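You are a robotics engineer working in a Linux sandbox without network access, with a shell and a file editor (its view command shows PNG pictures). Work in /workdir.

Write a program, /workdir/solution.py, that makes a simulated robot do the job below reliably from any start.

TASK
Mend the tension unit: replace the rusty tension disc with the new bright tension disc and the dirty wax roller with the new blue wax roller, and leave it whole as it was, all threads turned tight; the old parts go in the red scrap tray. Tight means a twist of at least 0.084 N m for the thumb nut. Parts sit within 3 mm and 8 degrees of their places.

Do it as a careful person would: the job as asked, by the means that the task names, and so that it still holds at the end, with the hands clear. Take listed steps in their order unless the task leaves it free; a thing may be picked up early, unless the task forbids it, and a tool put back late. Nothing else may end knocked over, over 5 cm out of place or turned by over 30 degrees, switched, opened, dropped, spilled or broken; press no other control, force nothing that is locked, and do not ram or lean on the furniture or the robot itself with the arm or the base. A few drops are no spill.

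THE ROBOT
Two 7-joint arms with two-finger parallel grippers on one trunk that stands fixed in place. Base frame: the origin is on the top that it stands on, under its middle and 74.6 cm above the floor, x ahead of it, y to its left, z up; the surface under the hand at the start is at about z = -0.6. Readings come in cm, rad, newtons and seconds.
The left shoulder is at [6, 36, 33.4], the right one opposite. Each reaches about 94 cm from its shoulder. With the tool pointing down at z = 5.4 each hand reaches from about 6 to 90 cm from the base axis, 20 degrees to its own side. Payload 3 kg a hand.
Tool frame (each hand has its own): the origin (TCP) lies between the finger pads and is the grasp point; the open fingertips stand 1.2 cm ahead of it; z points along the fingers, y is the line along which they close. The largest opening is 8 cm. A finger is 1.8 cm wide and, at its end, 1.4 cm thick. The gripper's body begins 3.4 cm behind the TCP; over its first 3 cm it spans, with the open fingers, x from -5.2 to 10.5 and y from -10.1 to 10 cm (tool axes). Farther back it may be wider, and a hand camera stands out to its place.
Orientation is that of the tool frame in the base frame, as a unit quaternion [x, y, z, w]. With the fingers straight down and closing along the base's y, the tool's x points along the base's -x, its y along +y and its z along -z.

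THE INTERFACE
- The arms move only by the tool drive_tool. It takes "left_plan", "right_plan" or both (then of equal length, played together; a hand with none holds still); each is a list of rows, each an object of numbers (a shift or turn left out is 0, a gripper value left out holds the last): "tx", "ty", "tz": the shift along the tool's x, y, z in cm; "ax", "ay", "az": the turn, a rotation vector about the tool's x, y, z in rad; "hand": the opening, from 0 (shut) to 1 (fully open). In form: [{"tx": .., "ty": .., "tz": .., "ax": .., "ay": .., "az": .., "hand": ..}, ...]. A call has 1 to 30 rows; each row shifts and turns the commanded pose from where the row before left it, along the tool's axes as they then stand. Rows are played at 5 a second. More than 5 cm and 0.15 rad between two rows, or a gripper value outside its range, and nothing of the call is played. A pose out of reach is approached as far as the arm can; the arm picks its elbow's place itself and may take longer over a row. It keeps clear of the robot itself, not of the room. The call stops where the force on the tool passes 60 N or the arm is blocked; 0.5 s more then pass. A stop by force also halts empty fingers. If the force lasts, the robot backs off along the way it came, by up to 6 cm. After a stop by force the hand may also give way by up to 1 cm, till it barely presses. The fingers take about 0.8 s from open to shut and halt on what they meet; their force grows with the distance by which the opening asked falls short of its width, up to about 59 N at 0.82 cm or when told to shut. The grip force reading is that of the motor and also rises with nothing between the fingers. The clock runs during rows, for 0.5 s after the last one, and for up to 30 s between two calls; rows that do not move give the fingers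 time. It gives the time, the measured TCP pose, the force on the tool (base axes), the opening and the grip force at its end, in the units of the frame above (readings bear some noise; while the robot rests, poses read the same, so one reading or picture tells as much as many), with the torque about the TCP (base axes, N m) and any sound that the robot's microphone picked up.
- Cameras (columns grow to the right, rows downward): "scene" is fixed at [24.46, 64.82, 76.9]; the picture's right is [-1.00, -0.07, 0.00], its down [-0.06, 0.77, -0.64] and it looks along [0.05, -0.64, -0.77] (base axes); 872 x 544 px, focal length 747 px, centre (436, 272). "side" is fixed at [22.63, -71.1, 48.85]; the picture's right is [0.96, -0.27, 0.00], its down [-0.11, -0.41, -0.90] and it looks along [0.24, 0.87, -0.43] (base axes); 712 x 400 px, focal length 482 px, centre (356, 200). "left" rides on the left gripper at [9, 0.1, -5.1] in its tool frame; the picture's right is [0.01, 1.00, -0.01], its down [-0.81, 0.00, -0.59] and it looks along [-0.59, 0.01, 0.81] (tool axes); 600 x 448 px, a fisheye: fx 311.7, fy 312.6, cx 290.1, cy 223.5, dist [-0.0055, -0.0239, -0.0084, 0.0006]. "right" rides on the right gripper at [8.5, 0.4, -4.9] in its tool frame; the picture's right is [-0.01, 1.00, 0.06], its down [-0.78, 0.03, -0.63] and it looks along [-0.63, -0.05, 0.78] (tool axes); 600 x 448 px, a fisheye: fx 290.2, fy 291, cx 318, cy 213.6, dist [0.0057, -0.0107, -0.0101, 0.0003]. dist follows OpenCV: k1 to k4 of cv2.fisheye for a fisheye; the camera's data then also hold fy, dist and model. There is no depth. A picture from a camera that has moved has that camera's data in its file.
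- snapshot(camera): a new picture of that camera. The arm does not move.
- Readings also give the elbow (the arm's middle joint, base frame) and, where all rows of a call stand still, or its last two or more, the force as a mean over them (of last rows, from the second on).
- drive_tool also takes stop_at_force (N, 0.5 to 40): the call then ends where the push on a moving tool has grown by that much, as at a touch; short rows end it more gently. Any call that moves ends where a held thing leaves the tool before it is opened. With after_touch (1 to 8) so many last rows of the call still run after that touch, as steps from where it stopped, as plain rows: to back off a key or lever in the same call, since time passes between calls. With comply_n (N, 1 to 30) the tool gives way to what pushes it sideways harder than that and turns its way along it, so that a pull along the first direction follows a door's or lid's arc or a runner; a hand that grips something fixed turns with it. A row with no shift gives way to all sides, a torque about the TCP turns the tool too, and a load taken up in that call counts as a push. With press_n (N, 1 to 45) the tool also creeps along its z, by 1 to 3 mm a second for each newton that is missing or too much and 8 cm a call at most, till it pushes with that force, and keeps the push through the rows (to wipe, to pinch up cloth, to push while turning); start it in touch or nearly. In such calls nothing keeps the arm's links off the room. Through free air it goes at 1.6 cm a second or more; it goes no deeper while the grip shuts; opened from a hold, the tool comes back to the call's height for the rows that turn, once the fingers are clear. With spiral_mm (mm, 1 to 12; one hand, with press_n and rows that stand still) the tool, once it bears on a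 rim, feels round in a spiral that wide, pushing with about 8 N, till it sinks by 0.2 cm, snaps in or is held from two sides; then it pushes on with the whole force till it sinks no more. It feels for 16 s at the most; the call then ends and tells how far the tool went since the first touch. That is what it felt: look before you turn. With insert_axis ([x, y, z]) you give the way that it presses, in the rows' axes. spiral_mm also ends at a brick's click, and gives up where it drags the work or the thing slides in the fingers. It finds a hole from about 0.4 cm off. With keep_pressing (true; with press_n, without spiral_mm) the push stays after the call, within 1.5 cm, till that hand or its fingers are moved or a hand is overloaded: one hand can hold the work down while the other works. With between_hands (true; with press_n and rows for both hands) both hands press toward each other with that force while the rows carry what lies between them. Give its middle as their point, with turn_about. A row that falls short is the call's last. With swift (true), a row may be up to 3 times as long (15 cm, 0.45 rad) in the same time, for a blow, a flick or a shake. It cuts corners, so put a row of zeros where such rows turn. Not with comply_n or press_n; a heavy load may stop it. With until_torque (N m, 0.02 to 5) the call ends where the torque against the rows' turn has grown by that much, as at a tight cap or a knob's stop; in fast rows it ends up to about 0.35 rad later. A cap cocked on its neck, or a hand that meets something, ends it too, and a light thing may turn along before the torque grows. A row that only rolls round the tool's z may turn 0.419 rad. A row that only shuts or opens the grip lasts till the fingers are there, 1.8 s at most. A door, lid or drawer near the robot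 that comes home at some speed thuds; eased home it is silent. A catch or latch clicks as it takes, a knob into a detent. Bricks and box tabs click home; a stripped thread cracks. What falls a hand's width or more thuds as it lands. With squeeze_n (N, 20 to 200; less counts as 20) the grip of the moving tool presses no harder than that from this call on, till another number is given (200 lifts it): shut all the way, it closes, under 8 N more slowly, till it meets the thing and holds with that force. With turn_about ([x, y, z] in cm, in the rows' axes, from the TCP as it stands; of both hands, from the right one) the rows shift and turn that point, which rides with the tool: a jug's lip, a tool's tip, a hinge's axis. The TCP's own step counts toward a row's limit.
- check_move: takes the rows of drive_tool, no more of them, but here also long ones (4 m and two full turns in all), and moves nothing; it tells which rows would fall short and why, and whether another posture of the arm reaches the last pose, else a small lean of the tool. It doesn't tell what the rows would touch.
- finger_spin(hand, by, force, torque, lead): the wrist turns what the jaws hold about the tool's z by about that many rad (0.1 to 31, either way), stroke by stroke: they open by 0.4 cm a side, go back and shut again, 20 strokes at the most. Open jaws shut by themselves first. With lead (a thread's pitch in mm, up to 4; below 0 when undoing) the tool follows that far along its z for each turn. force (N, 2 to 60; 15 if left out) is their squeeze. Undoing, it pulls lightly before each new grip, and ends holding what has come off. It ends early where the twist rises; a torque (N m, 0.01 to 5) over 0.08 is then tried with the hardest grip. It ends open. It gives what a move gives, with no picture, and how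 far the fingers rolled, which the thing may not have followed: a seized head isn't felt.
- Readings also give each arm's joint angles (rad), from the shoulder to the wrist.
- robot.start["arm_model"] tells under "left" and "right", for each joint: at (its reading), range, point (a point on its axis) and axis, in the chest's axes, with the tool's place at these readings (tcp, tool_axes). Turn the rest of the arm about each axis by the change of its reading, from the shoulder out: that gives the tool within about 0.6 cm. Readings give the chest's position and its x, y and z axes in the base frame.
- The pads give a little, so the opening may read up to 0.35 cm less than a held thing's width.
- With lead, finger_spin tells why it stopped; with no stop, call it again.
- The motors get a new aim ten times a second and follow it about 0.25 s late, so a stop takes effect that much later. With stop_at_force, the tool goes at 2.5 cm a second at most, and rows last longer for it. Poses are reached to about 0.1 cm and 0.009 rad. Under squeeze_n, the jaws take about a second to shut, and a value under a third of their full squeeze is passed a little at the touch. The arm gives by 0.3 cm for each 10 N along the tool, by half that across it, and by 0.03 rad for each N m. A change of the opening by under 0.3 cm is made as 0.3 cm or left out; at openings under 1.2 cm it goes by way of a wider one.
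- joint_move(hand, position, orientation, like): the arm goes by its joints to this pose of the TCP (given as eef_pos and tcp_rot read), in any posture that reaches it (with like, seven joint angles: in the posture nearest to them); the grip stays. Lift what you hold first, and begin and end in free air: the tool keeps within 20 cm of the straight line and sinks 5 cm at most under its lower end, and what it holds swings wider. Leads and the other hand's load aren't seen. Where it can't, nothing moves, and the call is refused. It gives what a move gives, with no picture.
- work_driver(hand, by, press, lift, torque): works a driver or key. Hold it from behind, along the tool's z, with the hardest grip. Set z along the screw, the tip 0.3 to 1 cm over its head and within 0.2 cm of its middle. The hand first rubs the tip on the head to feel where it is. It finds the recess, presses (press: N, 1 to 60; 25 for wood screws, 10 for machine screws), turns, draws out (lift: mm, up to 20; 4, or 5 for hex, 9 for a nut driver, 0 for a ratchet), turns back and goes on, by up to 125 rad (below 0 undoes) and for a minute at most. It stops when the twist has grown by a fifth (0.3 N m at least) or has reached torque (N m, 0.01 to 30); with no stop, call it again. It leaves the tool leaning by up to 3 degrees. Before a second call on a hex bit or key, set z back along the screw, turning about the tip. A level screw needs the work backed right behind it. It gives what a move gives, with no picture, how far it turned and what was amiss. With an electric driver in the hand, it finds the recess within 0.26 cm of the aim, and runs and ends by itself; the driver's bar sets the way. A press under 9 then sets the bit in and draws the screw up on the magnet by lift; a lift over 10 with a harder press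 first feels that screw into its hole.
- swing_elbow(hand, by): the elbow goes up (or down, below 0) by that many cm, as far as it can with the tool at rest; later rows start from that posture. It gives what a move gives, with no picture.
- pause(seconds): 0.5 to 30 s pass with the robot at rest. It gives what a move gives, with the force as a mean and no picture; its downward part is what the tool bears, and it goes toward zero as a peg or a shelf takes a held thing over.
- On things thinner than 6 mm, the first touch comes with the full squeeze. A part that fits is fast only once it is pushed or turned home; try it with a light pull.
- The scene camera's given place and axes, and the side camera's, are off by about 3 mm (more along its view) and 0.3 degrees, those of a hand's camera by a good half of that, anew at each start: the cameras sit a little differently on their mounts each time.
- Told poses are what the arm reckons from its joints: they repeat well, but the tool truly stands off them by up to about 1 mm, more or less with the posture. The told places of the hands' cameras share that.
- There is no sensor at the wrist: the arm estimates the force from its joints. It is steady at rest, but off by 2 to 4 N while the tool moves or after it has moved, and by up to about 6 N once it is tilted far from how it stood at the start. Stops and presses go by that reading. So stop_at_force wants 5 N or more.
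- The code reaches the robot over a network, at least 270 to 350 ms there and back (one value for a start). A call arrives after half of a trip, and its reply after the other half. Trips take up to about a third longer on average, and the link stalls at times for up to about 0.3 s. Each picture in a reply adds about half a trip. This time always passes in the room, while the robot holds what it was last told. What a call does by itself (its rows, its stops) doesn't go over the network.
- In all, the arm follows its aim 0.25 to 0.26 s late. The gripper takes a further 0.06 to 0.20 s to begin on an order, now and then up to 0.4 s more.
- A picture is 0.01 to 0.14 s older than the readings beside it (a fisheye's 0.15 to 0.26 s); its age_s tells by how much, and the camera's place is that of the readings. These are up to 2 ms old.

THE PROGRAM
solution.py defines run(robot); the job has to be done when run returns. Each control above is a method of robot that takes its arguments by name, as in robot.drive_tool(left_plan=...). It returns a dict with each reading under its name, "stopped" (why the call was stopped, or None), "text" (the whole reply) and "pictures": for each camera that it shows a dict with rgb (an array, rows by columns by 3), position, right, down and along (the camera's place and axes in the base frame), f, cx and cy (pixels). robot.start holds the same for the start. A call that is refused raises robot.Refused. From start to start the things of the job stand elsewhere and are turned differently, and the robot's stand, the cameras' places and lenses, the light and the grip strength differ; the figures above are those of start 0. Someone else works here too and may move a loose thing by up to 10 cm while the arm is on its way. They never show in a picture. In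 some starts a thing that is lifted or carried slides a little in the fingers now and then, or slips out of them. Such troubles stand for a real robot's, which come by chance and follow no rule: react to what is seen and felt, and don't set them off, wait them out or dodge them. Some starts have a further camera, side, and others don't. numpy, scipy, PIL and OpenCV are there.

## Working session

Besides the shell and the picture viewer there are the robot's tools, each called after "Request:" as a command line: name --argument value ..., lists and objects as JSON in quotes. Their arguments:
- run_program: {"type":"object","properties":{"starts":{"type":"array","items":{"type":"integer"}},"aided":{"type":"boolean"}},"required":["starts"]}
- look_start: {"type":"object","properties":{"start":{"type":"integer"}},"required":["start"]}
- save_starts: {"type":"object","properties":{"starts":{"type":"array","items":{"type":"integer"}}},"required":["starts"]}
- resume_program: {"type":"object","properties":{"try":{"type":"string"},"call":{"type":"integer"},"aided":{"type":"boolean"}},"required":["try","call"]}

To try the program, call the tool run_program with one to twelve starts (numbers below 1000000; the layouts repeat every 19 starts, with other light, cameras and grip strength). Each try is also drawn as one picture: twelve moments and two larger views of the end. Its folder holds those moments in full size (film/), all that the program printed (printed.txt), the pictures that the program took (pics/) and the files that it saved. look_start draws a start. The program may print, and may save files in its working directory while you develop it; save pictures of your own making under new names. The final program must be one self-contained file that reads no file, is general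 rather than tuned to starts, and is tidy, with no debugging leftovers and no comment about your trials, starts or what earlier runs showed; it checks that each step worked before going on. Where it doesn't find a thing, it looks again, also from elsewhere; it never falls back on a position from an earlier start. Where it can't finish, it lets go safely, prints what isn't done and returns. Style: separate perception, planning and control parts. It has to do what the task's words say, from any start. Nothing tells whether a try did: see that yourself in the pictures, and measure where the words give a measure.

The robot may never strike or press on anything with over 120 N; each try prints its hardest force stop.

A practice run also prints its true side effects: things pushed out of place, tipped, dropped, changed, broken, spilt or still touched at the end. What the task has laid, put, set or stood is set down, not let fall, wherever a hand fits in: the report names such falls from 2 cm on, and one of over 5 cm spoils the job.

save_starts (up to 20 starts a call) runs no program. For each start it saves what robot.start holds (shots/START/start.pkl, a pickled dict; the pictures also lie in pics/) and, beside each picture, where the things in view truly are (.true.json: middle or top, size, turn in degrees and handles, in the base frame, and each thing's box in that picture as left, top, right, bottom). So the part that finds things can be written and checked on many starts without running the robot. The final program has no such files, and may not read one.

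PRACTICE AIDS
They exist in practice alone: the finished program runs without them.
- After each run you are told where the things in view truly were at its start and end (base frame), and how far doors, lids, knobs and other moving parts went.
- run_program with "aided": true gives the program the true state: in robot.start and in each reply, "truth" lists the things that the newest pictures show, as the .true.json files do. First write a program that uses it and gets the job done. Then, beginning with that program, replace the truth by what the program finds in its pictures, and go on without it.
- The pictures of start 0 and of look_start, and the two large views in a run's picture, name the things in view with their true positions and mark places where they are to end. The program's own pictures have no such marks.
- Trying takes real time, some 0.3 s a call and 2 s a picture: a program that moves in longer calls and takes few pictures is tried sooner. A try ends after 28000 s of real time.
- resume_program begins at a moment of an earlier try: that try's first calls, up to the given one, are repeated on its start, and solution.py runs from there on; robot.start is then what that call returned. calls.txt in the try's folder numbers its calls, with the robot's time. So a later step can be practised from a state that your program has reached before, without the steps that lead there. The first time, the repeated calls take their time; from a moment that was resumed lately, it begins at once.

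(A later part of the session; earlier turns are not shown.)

```bash
cd /workdir && sed -n 520,1000p solution.py
```

```text
    def has_double(self, part, point):
        """Whether something known stands at a point that could be mistaken for a part."""
        return (min(gap(point, self.stud), gap(point, self.pin)) < 2.0
                or any(abs(other.radius - part.radius) < 0.4 for other in self.parts_at(point)))

    def cover(self, part):
        """The part that lies on a loose part, or None."""
        middle = self.parts[part].middle
        return next((other for other in self.parts_at(middle) if self.parts[other].middle[2] > middle[2] + 0.2), None)

    def ground(self, point):
        """The height of what a part would lie on at a point."""
        if self.tray is not None and self.tray.beside(point) < 0:
            return self.table + TRAY_FLOOR
        for block in (self.plate, self.board):
            if block is not None and block.beside(point) < 0:
                return block.top
        return self.table

    def tall_blocks(self):
        blocks = [Block(shoulder, 40.0, rounding=8.0) for shoulder in self.shoulders.values()]
        return blocks + ([self.leaflet] if self.leaflet is not None else [])

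    def blocks(self, without=None):
        """Everything that a hand could run into."""
        blocks = self.tall_blocks() + [Block(np.zeros(3), self.table, (500.0, 500.0))]
        blocks.append(Block(np.zeros(3), 12.0, rounding=7.0))
        blocks += [block for block in (self.plate, self.board) if block is not None]
        if self.stud is not None:
            blocks += [Block(post, post[2], rounding=0.5) for post in (self.stud, self.pin)]
            blocks += [Block(self.plate.point(end * 11.5 * self.scale, 0), self.plate.top + 3.0,
                             (0.4, 1.1), self.plate.yaw) for end in (-1, 1)]
            blocks.append(replace(self.plate, top=self.table + 0.8, half=(15 * self.scale, 1.5)))
        if self.tray is not None:
            length, width = self.tray.half
            for sign in (-1, 1):
                blocks.append(replace(self.tray, middle=self.tray.point(sign * (length - 0.3), 0), half=(0.3, width)))
                blocks.append(replace(self.tray, middle=self.tray.point(0, sign * (width - 0.3)), half=(length, 0.3)))
        return blocks + [Block(pose.middle, pose.middle[2] + part.half_height(pose), rounding=part.radius * self.scale)
                         for part, pose in self.parts.items() if part is not without]

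    def in_sight(self, view, points):
        """Whether a view shows points, with no tall thing in between."""
        seen = view.sees(points)
        for block in self.tall_blocks():
            for share in np.linspace(0, 0.8, 9):
                on_ray = points + share * (view.eye - points)
                seen &= (block.beside(on_ray) > 0) | (block.above(on_ray) > 1)
        return seen


def mosaic(views, grid):
    """The tones on a level grid, each from the views that look down on it most steeply."""
    weights = np.array([view.sees(grid) * unit(view.eye - grid)[..., 2] ** 12 for view in views])
    weights /= weights.sum(0) + 1e-12
    return sum(weight[..., None] * view.tones_at(grid) for weight, view in zip(weights, views))


def patches(mask, grid, least_area):
    """The points of each large enough patch of a mask over a grid."""
    labels, _ = ndimage.label(mask)
    areas = np.bincount(labels.ravel()) * gap(grid[0, 0], grid[0, 1]) ** 2
    return [grid[labels == k] for k in range(1, len(areas)) if areas[k] > least_area]


def block_round(points):
    middle, size, degrees = cv2.minAreaRect(points[:, :2].astype(np.float32))
    yaw = np.radians(degrees) + (np.pi / 2 if size[1] > size[0] else 0)
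    return Block(at_height(middle, 0), points[0, 2], (max(size) / 2, min(size) / 2), yaw)


def work_area(z):
    return level_grid(np.array([38.0, 10.0, z]), 58, 0.25)[140:372]


def find_tray(views, bench):
    grid = work_area(bench.table + TRAY_RIM)
    for points in patches(RED.likeness(mosaic(views, grid)) > 0.5, grid, 90):
        tray = block_round(points)
        if 7 < tray.half[0] < 10.5 and 5.3 < tray.half[1] < 8:
            return tray
    return None


def find_plate(views, bench):
    grid = work_area(bench.table + PLATE_LEVEL - TABLE_LEVEL)
    mask = ndimage.binary_closing(PLATE.likeness(mosaic(views, grid)) > 0.5, np.ones((1, 28)))
    plates = [block_round(points) for points in patches(mask, grid, 100)]
    plates = [plate for plate in plates if 10 < plate.half[0] < 17 and plate.half[1] < 6.5]
    return min(plates, key=lambda plate: plate.middle[0], default=None)


def find_furniture(views, bench):
    """The spare parts' board and the standing leaflet; None for one that isn't there."""
    grid = work_area(bench.table + BOARD_TOP / 2)
    tones = mosaic(views, grid)
    mask = (np.hypot(tones[..., 0], tones[..., 1]) > 0.06) | (np.abs(tones[..., 2]) > 0.4)
    for block in [bench.plate, bench.tray] + [Block(s, 0.0, (10.0, 9.5)) for s in bench.shoulders.values()]:
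        mask &= block.beside(grid) > 1.5
    mask = ndimage.binary_fill_holes(ndimage.binary_closing(mask, iterations=2)).astype(np.uint8)
    core = cv2.morphologyEx(mask, cv2.MORPH_OPEN, cv2.getStructuringElement(cv2.MORPH_ELLIPSE, (29, 29)))
    board = leaflet = None
    for points in sorted(patches(core, grid, 80), key=len):
        block = block_round(points)
        if block.middle[0] > bench.plate.middle[0] + 14 and abs(block.middle[1] - 10) < 45:
            leaflet = leaflet_behind(points, bench.table)
        elif gap(block.middle, bench.plate.middle) < 40 and block.half[0] < 13:
            board = replace(block, top=bench.table + BOARD_TOP)
    return board, leaflet


def leaflet_behind(points, table):
    """A sheet that leans back from the long near edge of a patch."""
    hull = cv2.approxPolyDP(cv2.convexHull(points[:, :2].astype(np.float32)), 0.6, True)[:, 0]
    edges = np.roll(hull, -1, 0) - hull
    edge = edges[np.argmin(edges[:, 1])]
    yaw = np.arctan2(edge[0], -edge[1])
    back, across = (points[:, :2] @ turned(UP * yaw)[:2, :2]).T
    foot = across[back < back.min() + 4]
    middle = turned(UP * yaw) @ [back.min() + 10, (foot.min() + foot.max()) / 2, 0]
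    return Block(middle, table + 31, (10.0, np.ptp(foot) / 2), yaw, rounding=0.3, slope=1.55)


def sightings(part, view, bench, middle, reach):
    """Round patches of the part's colour near a middle: how plain each is, and where it would lie."""
    step = 0.2
    grid = level_grid(at_height(middle, bench.table + 1.2), reach, step)
    tones = view.tones_at(grid)
    likeness = part.colour.likeness(tones)
    if part.colour is SHINE:
        busy = np.minimum(np.hypot(*np.gradient(tones[..., 2])) / 0.1, 1)
        likeness = np.maximum(likeness, busy * COLOURLESS.likeness(tones))
    radii = np.linalg.norm(level_grid(np.zeros(3), part.radius + 1.6, step), axis=-1) - part.radius
    inside, around = radii < 0, (radii > 0.6) & (radii < 1.6)
    kernel = inside / inside.sum() - around / around.sum()
    response = cv2.filter2D((likeness * view.sees(grid)).astype(np.float32), -1, kernel)
    peaks = (response == ndimage.maximum_filter(response, 21)) & (response > 0.2)
    found = []
    for plainness, point in sorted(zip(response[peaks], grid[peaks]), key=lambda peak: -peak[0])[:12]:
        sight = unit(point - view.eye)
        point = view.eye + sight * (bench.ground(point) + part.height / 2 - view.eye[2]) / sight[2]
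        if sight[2] < -0.6 and bench.in_sight(view, point[None])[0] and all(gap(point, p) > 2 for _, p in found):
            found.append((float(plainness), point))
    return found[:4]


def colour_share(part, pose, view):
    """How much of what the view shows inside the part's outline has the part's colour."""
    first, second = pose.cross_axes()
    angles = np.linspace(0, 2 * np.pi, 24, endpoint=False)[:, None]
    tones = view.tones_at(pose.middle + 0.75 * part.radius * (np.cos(angles) * first + np.sin(angles) * second))
    return float((COLOURLESS if part.colour is SHINE else part.colour).likeness(tones).mean())


def refit(part, pose, views, shift=0.15, tilt=0.08):
    """A close fit, whose score also counts the colour."""
    pose = fit(part, with_square(part, pose, views[0]), views, shift, tilt)
    trust = min(1.0, np.mean([colour_share(part, pose, view) for view in views]) / 0.6)
    return replace(pose, score=pose.score * trust, evidence=pose.evidence * trust)


def at_rest(part, pose, bench):
    """The pose, exactly level if it is nearly so, and exactly on the ground if it is nearly there."""
    if np.sin(pose.tilt) < 0.07:
        pose = pose.spun(swing(pose.axis, UP * np.sign(pose.axis[2])))
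    foot = pose.middle[2] - part.half_height(pose)
    grounds = ((bench.ground(pose.middle), 0.75), (bench.table, 0.5), (bench.table + BOARD_TOP, 0.5))
    near = [z for z, doubt in grounds if abs(foot - z) < doubt and np.sin(pose.tilt) < 0.15]
    lift = (near[0] if near and not bench.is_at_post(part, pose.middle) else max(foot, bench.table)) - foot
    return replace(pose, middle=pose.middle + UP * lift)


def likely_places(part, views, bench):
    """Where views from far above may show a loose part, the likeliest place first."""
    ranked = []
    for view in views:
        for plainness, point in sightings(part, view, bench, view.eye, 34):
            pose = refit(part, Pose(point, scale=bench.scale), [view], 0.4, 0.15)
            ranked.append((plainness * pose.evidence, point))
    places = []
    for _, point in sorted(ranked, key=lambda entry: -entry[0]):
        if all(gap(point, place) > 5 for place in places):
            places.append(point)
    return places


def trial_axes(part, flat):
    if flat:
        return [UP] if part.two_sided else [UP, -UP]
    leans = (0.5, 1.05, 1.57) if part.two_sided else (0.5, 1.05, 1.57, 2.1, 2.65)
    return [turned(lean * heading(yaw)) @ UP for lean in leans for yaw in np.arange(7) * 0.9 + lean]


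def pose_at(part, views, bench, point):
    """The pose of a loose part that the first of some views shows behind a point."""
    frame = swing(UP, unit(views[0].eye - point))
    fits = []
    for flat in (True, False):
        poses = [fit(part, Pose(point, axis, scale=bench.scale), views, (0.3, 0.3, 0.7), 0.08 if flat else 0.2,
                     frame=frame) for axis in trial_axes(part, flat)]
        fits += [refit(part, pose, views) for pose in sorted(poses, key=lambda pose: -pose.merit)[:3]]
        best = max(fits, key=lambda pose: pose.merit)
        if best.score > SURE and np.sin(best.tilt) < 0.1:
            break
    return replace(best, axis=-best.axis) if part.two_sided and best.axis[2] < 0 else best


def candidates(part, view, bench, place):
    """Poses in which a view may show a loose part near a place, the likeliest first; parts seldom stand on edge."""
    points = [point for _, point in sightings(part, view, bench, place, 16)]
    if all(gap(point, place) > 1 for point in points):
        points.append(bench.lying(part, at_height(place, bench.ground(place))).middle)
    poses = [pose_at(part, [view], bench, point) for point in points]
    poses = [pose for pose in poses if pose.evidence > 0.7 * part.proof and not bench.has_double(part, pose.middle)]
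    return sorted(poses, key=lambda pose: pose.evidence * (0.4 * np.sin(pose.tilt) - 1))


def pose_on_post(part, views, bench):
    """The likeliest pose of a part anywhere along its post."""
    seat = bench.seat(part)
    poses = [refit(part, replace(seat, middle=seat.middle + UP * height), views, (0.08, 0.08, 0.2), 0.05)
             for height in np.arange(0, bench.entry(part) + 0.2, 0.5)]
    return max(poses, key=lambda pose: pose.evidence)


def pose_in_hand(part, expected, view):
    """The pose of a held part, which can only have slid or swung between the pads.

    One view tells little about distance, so a slide is taken to be along the fingers wherever that is plausible.
    """
    def settled(start, shift, swing_by):
        pose = fit(part, start, [view], (shift, 0.15, shift), (0.02, swing_by, 0.0), frame=view.axes)
        return fit(part, with_square(part, pose, view), [view], (0.12, 0.05, 0.12), (0.01, 0.06, 0.0), frame=view.axes)

    poses = [settled(expected, 0.25, 0.1)]
    if poses[0].score < 0.58 or np.linalg.norm(poses[0].middle - expected.middle) > 0.25:
        for x, z, lean in np.ndindex(3, 2, 3):
            start = replace(expected, middle=expected.middle + view.axes @ [0.6 * (x - 1), 0, 0.5 * z], side=None,
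                            axis=turned(view.axes[:, 1] * 0.35 * (lean - 1)) @ expected.axis)
            poses.append(settled(start, 0.35, 0.2))
    pose = max(poses, key=lambda pose: pose.evidence)
    sight, across = pose.middle - view.eye, view.axes[:, 0]
    drift = (pose.middle - expected.middle) @ across
    plain = replace(pose, middle=pose.middle - sight * drift / (sight @ across))
    score = fit(part, plain, [view], 0.03, (0.01, 0.03, 0.0), frame=view.axes).score
    return plain if abs(drift) < 0.35 or score > pose.score - 0.05 else pose


def pose_on_finger(part, held, view):
    """The likeliest pose of a part that was let go, if it were to cling to one of the open fingers."""
    slack = (view.opening - part.width(held)) / 2
    starts = [replace(held, middle=held.middle + [0, side * slack, 0], side=None) for side in (-1, 1)]
    poses = [fit(part, start.moved(view.axes, view.tcp), [view], 0.12, 0.05) for start in starts]
    return max(poses, key=lambda pose: pose.score)


def is_followed(part, view, bench):
    """Whether the disc under the lifted weight, or the bed disc under the lifted disc, has left its seat too."""
    colour, rise = (OLD_DISC.colour, 0.25) if part is WEIGHT else (COLOURLESS, -0.6)
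    seat = bench.seat(OLD_DISC)
    toward = np.arctan2(*(view.eye - seat.middle)[1::-1])
    near_rim = OLD_DISC.radius * seat.scale * np.array([heading(toward + turn) for turn in np.linspace(-0.6, 0.6, 13)])
    return colour.likeness(view.tones_at(seat.middle + UP * rise + near_rim)).mean() < 0.4


def top_part(part, view, bench):
    """The pose of the nut or the cap in a view from above the unit, or None."""
    z = bench.table - TABLE_LEVEL + SEAT_LEVEL[part] + part.height / 2
    grid = level_grid(at_height(bench.plate.middle, z), 12, 0.2)
    likeness = part.colour.likeness(view.tones_at(grid)) * view.sees(grid) * (bench.plate.beside(grid) < 0)
    point = grid.reshape(-1, 3)[np.argmax(ndimage.gaussian_filter(likeness, 5))]
    frame = swing(UP, unit(view.eye - point))
    pose = fit(part, Pose(point), [view], (0.4, 0.4, 0.3), size=0.04, frame=frame)
    return pose if pose.score > LIKELY and colour_share(part, pose, view) > 0.4 else None


def footprint(part, spot):
    """Points of the ground that a part would cover at a spot."""
    grid = level_grid(spot, part.radius + 0.3, 0.2)
    return grid[np.linalg.norm(grid - spot, axis=-1) < part.radius + 0.3]


def is_bare(view, points, colour):
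    seen = points[view.sees(points)]
    return len(seen) > 0.6 * len(points) and colour.likeness(view.tones_at(seen)).mean() > 0.8


def stud_pixel(view, guess):
    """Where a view shows the bright end of the stud in the black nut."""
    for _ in range(3):
        grid = level_grid(guess, 0.7, 0.02)
        light = np.exp(view.tones_at(grid)[..., 2])
        dot = largest_patch(light > (np.percentile(light, 40) + np.percentile(light, 94)) / 2)
        guess = grid[ndimage.binary_fill_holes(dot)].mean(0)
    return view.project(guess)


def calibrate_on_stud(views, nut):
    """Finds the stud's end from views all round it, and with it how the camera truly sits."""
    mount, pixels = views[0].mount, []
    for view in views:
        seen = fit(NUT, nut, [view], 0.35)
        pixels.append(stud_pixel(view, seen.middle + UP * NUT.height * seen.scale / 2))

    def misses(values):
        mount.shift, mount.turn = values[3:6], values[6:]
        errors = [(view.project(values[:3]) - pixel) / 0.6 for view, pixel in zip(views, pixels)]
        return np.concatenate(errors + [mount.shift / 0.15, mount.turn / 0.003])

    values = least_squares(misses, np.append(nut.middle, np.zeros(6)), x_scale=[1] * 6 + [0.03] * 3).x
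    return values[:3], float(np.abs(misses(values)[:-6]).max() * 0.6)


# ------------------------------------------------------------------------------------------
# Planning
# ------------------------------------------------------------------------------------------

FINGERTIP = 1.2       # from the TCP to the ends of the fingers
WRIST = 21.0          # from the TCP back to the wrist
FOREARM = ((-5, 0, -9), (-3.5, -3.5, -9), (-3.5, 3.5, -9), (0, -6, -8), (0, 6, -8), (9, -6, -5), (9, 4, -6),
           (9, 13, -4), (17, -6, 0), (17, 12, 1))    # its underside: inward, to the left and up from the wrist
LOOK_PITCH = -0.45    # at this pitch the camera looks nearly straight down
YAWS = np.arange(24) * np.pi / 12
LEANS = np.arange(-7, 8) * 0.22


@dataclass
class Stance:
    """A pose of a tool."""
    tcp: np.ndarray
    axes: np.ndarray

    @property
    def yaw(self):
        ahead = -swing(self.axes[:, 2], -UP) @ self.axes[:, 0]
        return float(np.arctan2(ahead[1], ahead[0]))

    def is_like(self, other):
        """Whether the fingers close in about the same place and along about the same line in another stance."""
        return gap(self.tcp, other.tcp) < 1.5 and abs(self.axes[:, 1] @ other.axes[:, 1]) > np.cos(0.35)

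    def shifted(self, shift):
        return Stance(self.tcp + shift, self.axes)

    def raised(self, height):
        return self.shifted(UP * height)

    def at_least(self, z):
        return self.raised(max(z - self.tcp[2], 0.0))

    def backed(self, distance):
        return self.shifted(-distance * self.axes[:, 2])

    def local(self, pose):
        return pose.moved(self.axes.T, -self.axes.T @ self.tcp)

    def world(self, pose):
        return pose.moved(self.axes, self.tcp)


@dataclass
class Limb:
    """The build of an arm, as far as planning needs it."""
    shoulder: np.ndarray
    roll_range: tuple
    camera: np.ndarray

    def polar(self, point):
        return gap(point, self.shoulder), float(np.arctan2(*(point - self.shoulder)[1::-1]))

    def roll(self, stance):
        """About where the last joint stands in a stance."""
        middle = np.mean(self.roll_range)
        return middle + wrapped(self.polar(stance.tcp)[1] - stance.yaw - middle)

    def strain(self, stance):
        """0 for an easy stance, rising toward the ends of the arm's range; infinite beyond them."""
        roll = self.roll(stance)
        spare = min(roll - self.roll_range[0], self.roll_range[1] - roll)
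        wrist = stance.backed(WRIST).tcp
        stretch, to_neighbour = gap(wrist, self.shoulder), gap(wrist, self.shoulder * [1, -1, 1])
        if spare < 0.3 or not 27 < stretch < 76 or to_neighbour < 17:
            return np.inf
        return (0.25 * abs(roll) + max(0.8 - spare, 0) + 0.1 * max(abs(stretch - 52) - 19, 0)
                + 1.5 * max(30.5 - stretch, 0) + 0.4 * max(20 - to_neighbour, 0))

    def hand_points(self, opening):
        """Points on the underside of the hand in the tool's frame, the fingertips first."""
        fingers = [(x, sign * (opening / 2 + out), z)
                   for out, z in ((0, FINGERTIP), (0.7, FINGERTIP), (1.4, FINGERTIP), (1.7, 0.3), (2.2, -0.6),
                                  (3.0, -1.6), (4.0, -2.6))
                   for x in (-0.9, 0, 0.9) for sign in (-1, 1)]
        body = [(x, y, z) for x, z in ((-3.3, -4.6), (-2.1, -3.4), (0, -3.4), (2.1, -3.4), (3.3, -4.6))
                for y in np.linspace(-10.2, 10.2, 15)]
        box = [(x, y, z) for x, z in ((-5.2, -4.2), (-4.0, -4.2), (-9.5, -11.0)) for y in (-2.2, -1.1, 0, 1.1, 2.2)]
        camera = [self.camera + (x, y, 0.4) for x in (-2, -0.7, 0.7, 2) for y in (-2.2, -0.7, 0.7, 2.2)]
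        return np.array(fingers + body + box + camera)

    def clearance(self, stances, opening, blocks):
        """For each stance, about how far hand and forearm stay from the blocks."""
        tcps, axes = np.array([s.tcp for s in stances]), np.array([s.axes for s in stances])
        hand = self.hand_points(opening)
        wrists = tcps - WRIST * axes[:, :, 2]
        inward = unit((self.shoulder - wrists) * [1, 1, 0])
        forearm = [wrists + back * inward + left * np.cross(inward, UP) + UP * up for back, left, up in FOREARM]
        points = np.concatenate([tcps[:, None] + hand @ axes.transpose(0, 2, 1), np.stack(forearm, 1)], 1)
        tips = np.append(hand[:, 2] == FINGERTIP, np.zeros(len(forearm)))    # these may rest on things
        return np.min([np.maximum(block.beside(points), (block.above(points) + 0.25 * tips) * (1 + 6 * tips)).min(1)
                       for block in blocks], 0)


def cruise_height(bench):
    """A height of the TCP at which a held part passes over the unit."""
    return bench.table - TABLE_LEVEL * bench.scale + 4.0


def path(limb, waypoints, first_roll, step=4.0, turn=0.13):
    """Close stances through waypoints. They sweep round the shoulder and keep the wrist in its range."""
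    stances = []
    rolls = [first_roll] + [limb.roll(stance) for stance in waypoints[1:]]
    for k, (start, goal) in enumerate(zip(waypoints, waypoints[1:])):
        if abs(wrapped(goal.yaw - start.yaw)) < 0.2 and gap(start.tcp, goal.tcp) < 3:
            rolls[k + 1] = rolls[k] + wrapped(rolls[k + 1] - rolls[k])
        ends = np.array([[*limb.polar(s.tcp), s.tcp[2], roll, *s.axes[:, 2]]
                         for s, roll in ((start, rolls[k]), (goal, rolls[k + 1]))])
        change = ends[1] - ends[0]
        length = np.linalg.norm([change[0], change[1] * ends[:, 0].max(), change[2]])
        angle = abs(change[1] - change[3]) + 1.2 * angle_between(start.axes[:, 2], goal.axes[:, 2])
        count = int(max(length / step, angle / turn)) + 1
        for share in np.arange(1, count + 1) / count:
            radius, bearing, z, roll, *pointing = ends[0] + share * change
            stances.append(Stance(at_height(limb.shoulder + radius * heading(bearing), z),
                                  swing(-UP, unit(np.array(pointing))) @ downward(bearing - roll)))
    return stances


def route(limb, bench, start, first_roll, goal):
    """Waypoints from a stance to the cruising height over a goal that keep off the tall things."""
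    low = cruise_height(bench)
    up, over = start.at_least(low), goal.at_least(low)
    routes = [[up, over]]
    if bench.plate is not None:
        hub = [bench.plate.middle[0] + 2, (up.tcp[1] + over.tcp[1]) / 2, max(up.tcp[2], over.tcp[2])]
        radius, bearing = limb.polar(np.array(hub))
        hub = at_height(limb.shoulder + max(radius, 32) * heading(bearing), hub[2])
        routes.append([up, Stance(hub, downward(bearing)), over])
    routes += [[up, up.at_least(z), over.at_least(z), over] for z in (low + 8, low + 16, low + 24)]
    margins = [limb.clearance(path(limb, waypoints, first_roll, 2.0), 8.0, bench.tall_blocks()).min()
               for waypoints in routes]
    return routes[int(np.argmax(np.minimum(margins, min(2.5, max(margins) - 0.2))))]


def ranked(limb, bench, options, opening, without=None, least=0.25):
    """The stances among (stance, cost) options that the arm can take and come to, the best first."""
    options = [(stance, cost + limb.strain(stance)) for stance, cost in options]
    options = [option for option in options if np.isfinite(option[1])]
    if not options:
        return []
    stances, costs = zip(*options)
    blocks = bench.blocks(without)
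    room = np.minimum(limb.clearance(stances, opening, blocks),
                      limb.clearance([stance.backed(2.5) for stance in stances], opening, blocks))
    return [stances[k] for k in np.argsort(costs - 1.2 * np.minimum(room, 2.0)) if room[k] > least]


def overlooks(limb, bench, point, z):
    """Stances at about the height z from which the camera looks straight down on a point."""
    options = []
    for yaw in YAWS:
        axes = downward(yaw, LOOK_PITCH)
        for rise in (0, 5, 10, 16):
            for ahead in (2, -3, 7):
                tcp = at_height(point - axes @ limb.camera - ahead * heading(yaw), z + rise)
                options.append((Stance(tcp, axes), 0.15 * rise + 0.1 * abs(ahead - 2)))
    return ranked(limb, bench, options, 8.0, least=1.5)


def side_looks(limb, bench, point, yaw, apart):
    """Stances from which the camera sees a point aslant, if it can be at an angle apart from a heading."""
    z = cruise_height(bench)
    options = [(Stance(at_height(point - short * heading(yaw + turn), z + rise), downward(yaw + turn)),
```

```bash
cd /workdir && sed -n 1000,1420p solution.py
```

```text
    options = [(Stance(at_height(point - short * heading(yaw + turn), z + rise), downward(yaw + turn)),
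                2 * abs(abs(wrapped(turn)) - apart) + 0.15 * rise + 0.1 * abs(short - 3))
               for turn in YAWS for rise in (0, 5, 10) for short in (3, 0, 7)]
    return ranked(limb, bench, options, 8.0, least=1.5)


def grasp_stance(part, pose, closing, lean=0.0):
    """The grasp across the part along a closing direction, with the fingers leaning off its axis."""
    top = pose.axis if pose.axis[2] > -0.3 else -pose.axis
    closing = unit(closing - top * (closing @ top))
    pointing = turned(closing * lean) @ -top
    depth = (part.reach - part.height / 2) * pose.scale
    return Stance(pose.middle + pointing * (depth - FINGERTIP),
                  np.column_stack([np.cross(closing, pointing), closing, pointing]))


def rim_grasps(bench, part, pose):
    """Ways to take a part across its rim, with their costs."""
    leans, offsets = ([0.0], [0.0]) if bench.is_at_post(part, pose.middle) else (LEANS, (0, -0.4, 0.4))
    options = []
    for yaw in YAWS[np.abs(np.cos(YAWS) * pose.axis[0] + np.sin(YAWS) * pose.axis[1]) < 0.6]:
        for lean in leans:
            stance = grasp_stance(part, pose, heading(yaw), lean)
            options += [(stance.shifted(offset * stance.axes[:, 0]), 3 * abs(lean) + bool(lean) + 2 * bool(offset))
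                        for offset in offsets if stance.axes[2, 2] < -0.65]
    return options


def face_grasps(bench, part, pose):
    """Ways to take a loose part that lies on its side by its two faces, with their costs."""
    if abs(pose.axis[2]) > 0.3 or bench.is_at_post(part, pose.middle):
        return []
    yaw = np.arctan2(pose.axis[0], -pose.axis[1])
    return [(Stance(pose.middle, downward(yaw + turn, lean)).backed(0.9), 3 * abs(lean))
            for turn in (0, np.pi) for lean in LEANS[np.abs(LEANS) < 0.7]]


def grasps(limb, bench, part, pose, ways, slack, least):
    """Those of some ways to take a part that haven't failed and leave some least room round the hand, best first."""
    options = [(stance, cost) for stance, cost in ways(bench, part, pose)
               if not any(stance.is_like(other) for other in bench.barred)]
    return options and ranked(limb, bench, options, part.width(options[0][0].local(pose)) + slack, part, least)


def tipped(part, held, stance):
    """The stance in which a held part is tipped a little over the edge of its foot."""
    edge = stance.tcp + stance.axes @ (held.middle + [0.0, part.radius, part.height / 2])
    rotation = turned(0.25 * stance.axes[:, 0])
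    return Stance(edge + rotation @ (stance.tcp - edge), rotation @ stance.axes)


def handover_stance(limb):
    """Where a hand holds a part out to the other hand, with its fingers level."""
    return Stance(np.array([33.0, 0.0, 32.0]), swing(-UP, np.array([0, -np.sign(limb.shoulder[1]), 0])) @ downward(0.0))


def takeover_stance(part, held, giving):
    """The grasp of a held part from its free end, across the fingers that hold it."""
    pose = giving.world(replace(held, axis=held.axis * np.sign(held.axis[2])))
    return grasp_stance(part, pose, np.cross(pose.axis, UP))


def carrying(held, axes, middle):
    """The stance nearest to some tool axes that stands a held part upright with its middle at a point."""
    axis = axes @ held.axis
    axes = swing(axis, UP if axis[2] >= 0 else -UP) @ axes
    return Stance(middle - axes @ held.middle, axes)


def squared(held, axes, target):
    """As carrying, to a target pose, with the square hole turned as the target's."""
    stance = carrying(held, axes, target.middle)
    if target.side is None:
        return stance
    side = stance.axes @ held.side
    turn = wrapped(np.arctan2(np.cross(side, target.side)[2], side @ target.side), np.pi / 2)
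    return carrying(held, turned(UP * turn) @ stance.axes, target.middle)


def is_handy(part, held):
    """Whether a part sits in the fingers so that it can be put on its post."""
    upright = abs(held.axis[2]) if part.two_sided else -held.axis[2]
    if part is NUT:
        return upright > np.cos(0.09) and abs(held.middle[0]) < 0.25
    return upright > np.cos(0.3) and abs(held.middle[0]) < 0.75


def is_upside_down(part, held):
    return not part.two_sided and held.axis[2] > 0.3


def seatings(limb, bench, part, held):
    """Stances that bring a held part to its seat, the best first."""
    seat = bench.seat(part)
    options = [(squared(held, downward(yaw), seat), 0.0) for yaw in (YAWS if seat.side is None else YAWS[::6])]
    return ranked(limb, bench, options, part.width(held) + 1.0, part, least=0.0)


def lowering(part, held, axes, spot):
    """The stance with some tool axes in which a held part, or else the fingers, touch the ground at a spot."""
    pose = held.moved(axes, 0.0)
    lowest = min(pose.middle[2] - part.half_height(pose), FINGERTIP * axes[2, 2] - 0.9 * abs(axes[2, 0]))
    return Stance(spot - at_height(pose.middle, lowest), axes)


def lowerings(limb, bench, part, held, spots):
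    """Stances that lay a held part on one of some (spot, cost), as level as the hand allows; the best first."""
    level = wrapped(np.arctan2(-held.axis[0], -held.axis[2]), 2 * np.pi if held.axis[2] < 0.3 else np.pi)
    level = 0.0 if is_held_by_faces(held) else level
    pitches = {float(np.clip(level, -limit, limit)) for limit in (0.0, 0.25, 0.45, 0.6, 0.78)} | {-0.15, 0.15}
    options = [(lowering(part, held, downward(yaw, pitch), spot), cost + 12 * abs(pitch - level))
               for spot, cost in spots for yaw in YAWS for pitch in pitches]
    return ranked(limb, bench, options, part.width(held) + 1.0, part, least=0.0)


def free_spots(bench, part, limbs):
    """Roomy places on the table near the part's post that all the given arms reach, with their costs."""
    grid = level_grid(at_height(bench.post(part), bench.table), 26, 1.0).reshape(-1, 3)

    def distance(point):
        return np.linalg.norm((grid - point)[:, :2], axis=1)

    room = np.min([block.beside(grid) - (3 if block.top > bench.table + 12 else 0)
                   for block in bench.blocks(part) if block.top > bench.table + 0.1]
                  + [distance(spot) for spot in bench.shunned], 0)
    cost = 0.05 * distance(bench.post(part)) - 0.5 * np.minimum(room, 7.0)
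    cost += sum(0.15 * np.maximum(30 - distance(shoulder), 0) for shoulder in bench.shoulders.values())
    cost += sum(0.4 * np.maximum(np.abs(distance(limb.shoulder) - 50) - 16, 0) for limb in limbs)
    spots = []
    for k in np.argsort(cost):
        if room[k] > 3.5 and len(spots) < 5 and all(gap(grid[k], spot) > 4 for spot, _ in spots):
            spots.append((grid[k], cost[k]))
    return spots


def tray_spots(bench):
    """Places on the tray's floor that no other part takes up, with their costs."""
    spots = []
    for along in (-2.8, 2.8, -4.0, 4.0, -1.6, 1.6):
        for across in (0.0, -1.5, 1.5):
            spot = at_height(bench.tray.point(along, across), bench.table + TRAY_FLOOR)
            if all(gap(spot, pose.middle) > 5.0 for pose in bench.parts.values()):
                doubts = sum(gap(spot, other) < 2.5 for other in bench.shunned)
                spots.append((spot, abs(abs(along) - 2.8) + abs(across) + 3 * doubts))
    return spots


# ------------------------------------------------------------------------------------------
# Control
# ------------------------------------------------------------------------------------------

TOUCH = 6.0    # N; a push that has grown by this much counts as a touch
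GIVE = 0.04    # how far the arm and the work give for each newton


class Arm:
    """Moves one arm, works its fingers and takes its camera's pictures."""

    def __init__(self, robot, hand):
        self.robot, self.hand = robot, hand
        self.part = self.held = None    # what the fingers hold, and its pose in the tool's frame
        self.snapped = False            # whether the last sound of the cap was that of its going home
        self._read(robot.start)
        self.mount = Mount(robot.start["pictures"][hand], self.stance.tcp, self.stance.axes)
        model = robot.start["arm_model"][hand]
        shoulder = robot.start["chest position"] + np.array(model["point"][1]) @ robot.start["chest axes"]
        self.sense = np.sign(np.dot(model["axis"][6], model["tool_axes"][2]))    # the arms mirror each other
        self.limb = Limb(shoulder, tuple(sorted(self.sense * np.array(model["range"][6]))), self.mount.place)
        self.easy_joints = self.joints

    def _read(self, reply):
        self.stance = Stance(np.array(reply[self.hand + "_eef_pos"], float),
                             Rotation.from_quat(reply[self.hand + "_tcp_rot"]).as_matrix())
        self.opening, self.twist = reply[self.hand + "_gripper_width"], reply[self.hand + "_ft_torque"][2]
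        self.joints = [float(angle) for angle in reply[self.hand + "_joint angles"]]
        sounds = str(reply.get("heard"))
        if "snap" in sounds or "pop" in sounds:
            self.snapped = sounds.rfind("snap") > sounds.rfind("pop")
        return reply

    @property
    def roll(self):
        reading = self.sense * self.joints[6]
        return reading + wrapped(self.limb.roll(self.stance) - reading)

    def _rows(self, stances):
        rows = []
        for start, goal in zip([self.stance] + stances, stances):
            step = [*start.axes.T @ (goal.tcp - start.tcp), *Rotation.from_matrix(start.axes.T @ goal.axes).as_rotvec()]
            rows.append(dict(zip(("tx", "ty", "tz", "ax", "ay", "az"), map(float, step))))
        return rows

    def drive(self, rows, **options):
        """Plays rows; gives why they were stopped, or None."""
        for first in range(0, len(rows), 30):
            plan = {self.hand + "_plan": rows[first:first + 30]}
            stopped = self._read(self.robot.drive_tool(**plan, **options))["stopped"]
            if stopped:
                self._read(self.robot.pause(seconds=0.5))
            self._check_hold(stopped)
            if stopped:
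                return stopped
        return None

    def _check_hold(self, stopped):
        """If the part has left the fingers, opens them again, as they may have shut on a post."""
        if self.part and (self.opening < 0.7 * self.part.width(self.held) or "left the tool" in str(stopped)):
            slip = Slipped(self.part, self.stance.world(self.held))
            self.open_to(self.part.width(self.held) + 1.1)
            raise slip

    def reaches(self, waypoints):
        """Whether the robot finds all of a way through waypoints in reach."""
        rows = self._rows(path(self.limb, [self.stance] + waypoints, self.roll, 14.0, 0.8))
        try:
            return "fall short" not in self.robot.check_move(**{self.hand + "_plan": rows})["text"]
        except self.robot.Refused:
            return False

    def move(self, *waypoints, step=4.0, opening=None):
        """Goes through waypoints in free air."""
        rows = self._rows(path(self.limb, [self.stance, *waypoints], self.roll, min(step, 2.5) if self.part else step))
        if opening is not None:
            rows[-1]["hand"] = opening / 8
        stopped = self.drive(rows + [{}])
        shift, turn = waypoints[-1].tcp - self.stance.tcp, waypoints[-1].axes - self.stance.axes
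        if stopped or np.linalg.norm(shift) > 1.2 or np.abs(turn).max() > 0.1:
            raise Blocked(f"the {self.hand} hand did not get where it was sent")

    def creep(self, goal, step=0.5, force=TOUCH):
        """Goes toward a goal till it touches something; gives how far it stayed short."""
        rows = self._rows(path(self.limb, [self.stance, goal], self.roll, step, 0.05))
        stopped = self.drive(rows, stop_at_force=force)
        short = float(np.linalg.norm(goal.tcp - self.stance.tcp))
        if short > 0.3 and not stopped:
            self._ease(self.stance.tcp - goal.tcp)
        return short

    def _ease(self, shift):
        """Takes a push off by moving the arm's aim back."""
        self.drive(self._rows([self.stance.shifted(shift * share) for share in (0.25, 0.5, 0.75, 1.0)]))

    def press(self, force, **options):
        """Pushes straight down with a force, and takes the push off again."""
        axis = [float(v) for v in self.stance.axes.T @ -UP]
        if not self.drive([{}] * 5, press_n=force, insert_axis=axis, **options):
            self._ease(UP * GIVE * force)

    def withstands_pull(self):
        """Pulls lightly upward on what the fingers hold; gives whether that stayed where it is."""
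        return self.creep(self.stance.raised(0.8), 0.08, 11) > 0.5

    def wiggle(self):
        """Moves and tips the held part a little to all four sides."""
        start, signs = self.stance, [1] * 3 + [-1] * 6 + [1] * 3
        steps = (("tx", 0.17), ("ty", 0.17), ("ax", 0.055), ("ay", 0.055))
        self.drive([{key: step * sign} for key, step in steps for sign in signs], turn_about=self.held.middle.tolist())
        self.move(start, step=0.2)

    def unwind(self, goal):
        """Goes to a goal by the joints, into an easy posture."""
        self._read(self.robot.joint_move(hand=self.hand, position=goal.tcp.tolist(), like=self.easy_joints,
                                         orientation=Rotation.from_matrix(goal.axes).as_quat().tolist()))

    def open_to(self, opening):
        self.part = None
        self.drive([{"hand": min(opening / 8, 1.0)}, {}])

    def shut(self, squeeze):
        self.drive([{"hand": 0.0}, {}, {}], squeeze_n=squeeze)

    def grip(self, part, held, squeeze):
        """Closes on a part that is expected at a pose in the tool's frame."""
        opening = self.opening
        self.shut(squeeze)
        if abs(self.opening + 0.1 - part.width(held)) > 0.45:
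            self.open_to(max(opening, self.opening + 0.6))
            raise Mishap(f"the fingers did not close on the {part.name}")
        self.part, self.held = part, replace(held, middle=held.middle * [1, 0, 1])

    def spin(self, **options):
        """Turns what is between the fingers, stroke by stroke; gives why that ended."""
        return self._read(self.robot.finger_spin(hand=self.hand, **options))["stopped"] or ""

    def nudge(self, turn):
        """Grips hard, turns a little and lets go; gives the twist that this took.

        The reading drifts whenever the arm moves, so the twist is taken from its drop as the fingers open.
        """
        self.shut(200)
        self.drive([{"az": turn}, {}, {}, {}])
        loaded = self.twist
        self.drive([{"hand": (self.opening + 0.8) / 8}, {}, {}, {}])
        return loaded - self.twist

    def look(self):
        picture = self.robot.snapshot(camera=self.hand)["pictures"][self.hand]
        view = View(picture, self.mount, self.opening, self.part is not None)
        self.stance = Stance(view.tcp, view.axes)
        return view


# ------------------------------------------------------------------------------------------
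# The job
# ------------------------------------------------------------------------------------------

SURVEY_HEIGHT, CLEAR_HEIGHT = 28.0, 36.0
SURVEY_LINES = {"left": (48.0, 22.0), "right": (-18.0, 8.0)}
REST = {"left": (36.0, 58.0, CLEAR_HEIGHT), "right": (36.0, -45.0, CLEAR_HEIGHT)}
THREAD_LEAD = 1.2    # mm a turn
TIGHT = 0.084        # N m; the least twist of a tight nut
SPIN_TWIST = 0.35    # N m; ends the spinning, and lies above what the moving wrist reads by itself
NUDGE = 0.025        # the turn of one tightening stroke
SQUEEZE = {NUT: 40, CAP: 70}
CAP_PUSHES = ((22, 0.15), (40, 0.15), (40, 0.4), (40, 0.5))    # N, and cm a row
# In the order of choice: the kind of grasp, the slack between the open fingers, and the least room round the hand.
GRASP_CHOICES = ((rim_grasps, 1.4, 0.25), (rim_grasps, 0.7, 0.2), (face_grasps, 1.0, 0.0), (rim_grasps, 0.7, -0.8),
                 (face_grasps, 0.7, -0.8))


class Crew:
    """Gets both arms about. The right one works at the unit; the left helps where the right doesn't reach."""

    def __init__(self, robot):
        self.arms = self.worker, self.helper = [Arm(robot, hand) for hand in HANDS]
        self.bench = Bench({arm.hand: arm.limb.shoulder for arm in self.arms})

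    def other(self, arm):
        return self.helper if arm is self.worker else self.worker

    def arms_for(self, point):
        """Both arms, the one better placed for a point first."""
        return self.arms if gap(point, self.worker.limb.shoulder) < 73 else self.arms[::-1]

    def route(self, arm, goal):
        return route(arm.limb, self.bench, arm.stance, arm.roll, goal)

    def fly(self, arm, waypoints, opening=None):
        """Moves an arm high over the table; where it gets stuck on the way, frees it upward."""
        try:
            arm.move(*waypoints, opening=opening)
        except Blocked:
            if arm.stance.tcp[2] > cruise_height(self.bench) - 1:
                radius, bearing = arm.limb.polar(arm.stance.tcp)
                above = at_height(arm.limb.shoulder + np.clip(radius, 36, 65) * heading(bearing), CLEAR_HEIGHT)
                arm.unwind(Stance(above, downward(bearing)))
            raise

    def rest(self, arm):
        goal = Stance(np.array(REST[arm.hand]), downward(0.0))
        if np.linalg.norm(arm.stance.tcp - goal.tcp) > 2:
            self.fly(arm, self.route(arm, goal) if self.bench.plate else [arm.stance.at_least(CLEAR_HEIGHT), goal])

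    def travel(self, arm, goal, opening=None):
        """Takes an arm to the cruising height over a goal, with the other arm out of its way."""
        self.rest(self.other(arm))
        self.fly(arm, self.route(arm, goal), None if arm.part else opening)

    def rise(self, arm):
        arm.move(arm.stance.backed(1.5), arm.stance.backed(1.5).at_least(cruise_height(self.bench)), step=2.0)

    def first_in_reach(self, arm, stances):
        for stance in stances[:3] + stances[3:60:3]:
            self.rest(self.other(arm))
            if arm.reaches(self.route(arm, stance) + [stance]):
                return stance
        return None

    def look_from(self, arms, stances_of):
        """A view by the first of some arms that reaches one of its stances, or None."""
        for arm in arms:
            stance = self.first_in_reach(arm, stances_of(arm))
            if stance is not None:
                self.travel(arm, stance, 8.0)
                return arm.look()
        return None

    def overlook(self, point, rise=0.0, arms=None):
        z = cruise_height(self.bench) + rise
        return self.look_from(arms or self.arms_for(point), lambda arm: overlooks(arm.limb, self.bench, point, z))

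    def side_look(self, point, turn=0.0):
        return self.look_from(self.arms_for(point),
                              lambda arm: side_looks(arm.limb, self.bench, point, arm.stance.yaw, turn))

    def survey(self, offset):
        """Views of the whole table from high up, by both hands."""
        views = []
        for arm in (self.helper, self.worker):
            self.rest(arm)
            for y in SURVEY_LINES[arm.hand]:
                tcp = np.array([38.0, y, SURVEY_HEIGHT]) + offset * np.array([1.0, 0.5, 1.0])
                self.travel(arm, Stance(tcp, downward(0.0, LOOK_PITCH)), 8.0)
                views.append(arm.look())
        return views


class Finder(Crew):
    """Finds things, and keeps the bench up to date with them."""

    def map_bench(self):
        bench = self.bench
        for offset in (0.0, 4.0, 8.0):
            views = self.survey(offset)
            plate, tray = find_plate(views, bench), find_tray(views, bench)
            if plate and tray:
                break
        else:
            raise Failed("the unit or the scrap tray is not to be seen")
        bench.plate, bench.tray = plate, tray
        bench.board, bench.leaflet = find_furniture(views, bench)
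        for part in (NEW_DISC, NEW_ROLLER):
            for place in likely_places(part, views, bench)[:1]:
                bench.parts[part] = Pose(place)

    def views_round(self, point, looks):
        """Close views of a point by the working hand; each look is a turn, a step ahead and a height."""
        views = []
        for turn, ahead, height in looks:
            yaw = self.worker.limb.polar(point)[1] + turn
            self.travel(self.worker, Stance(point + ahead * heading(yaw) + UP * height, downward(yaw)), 8.0)
```

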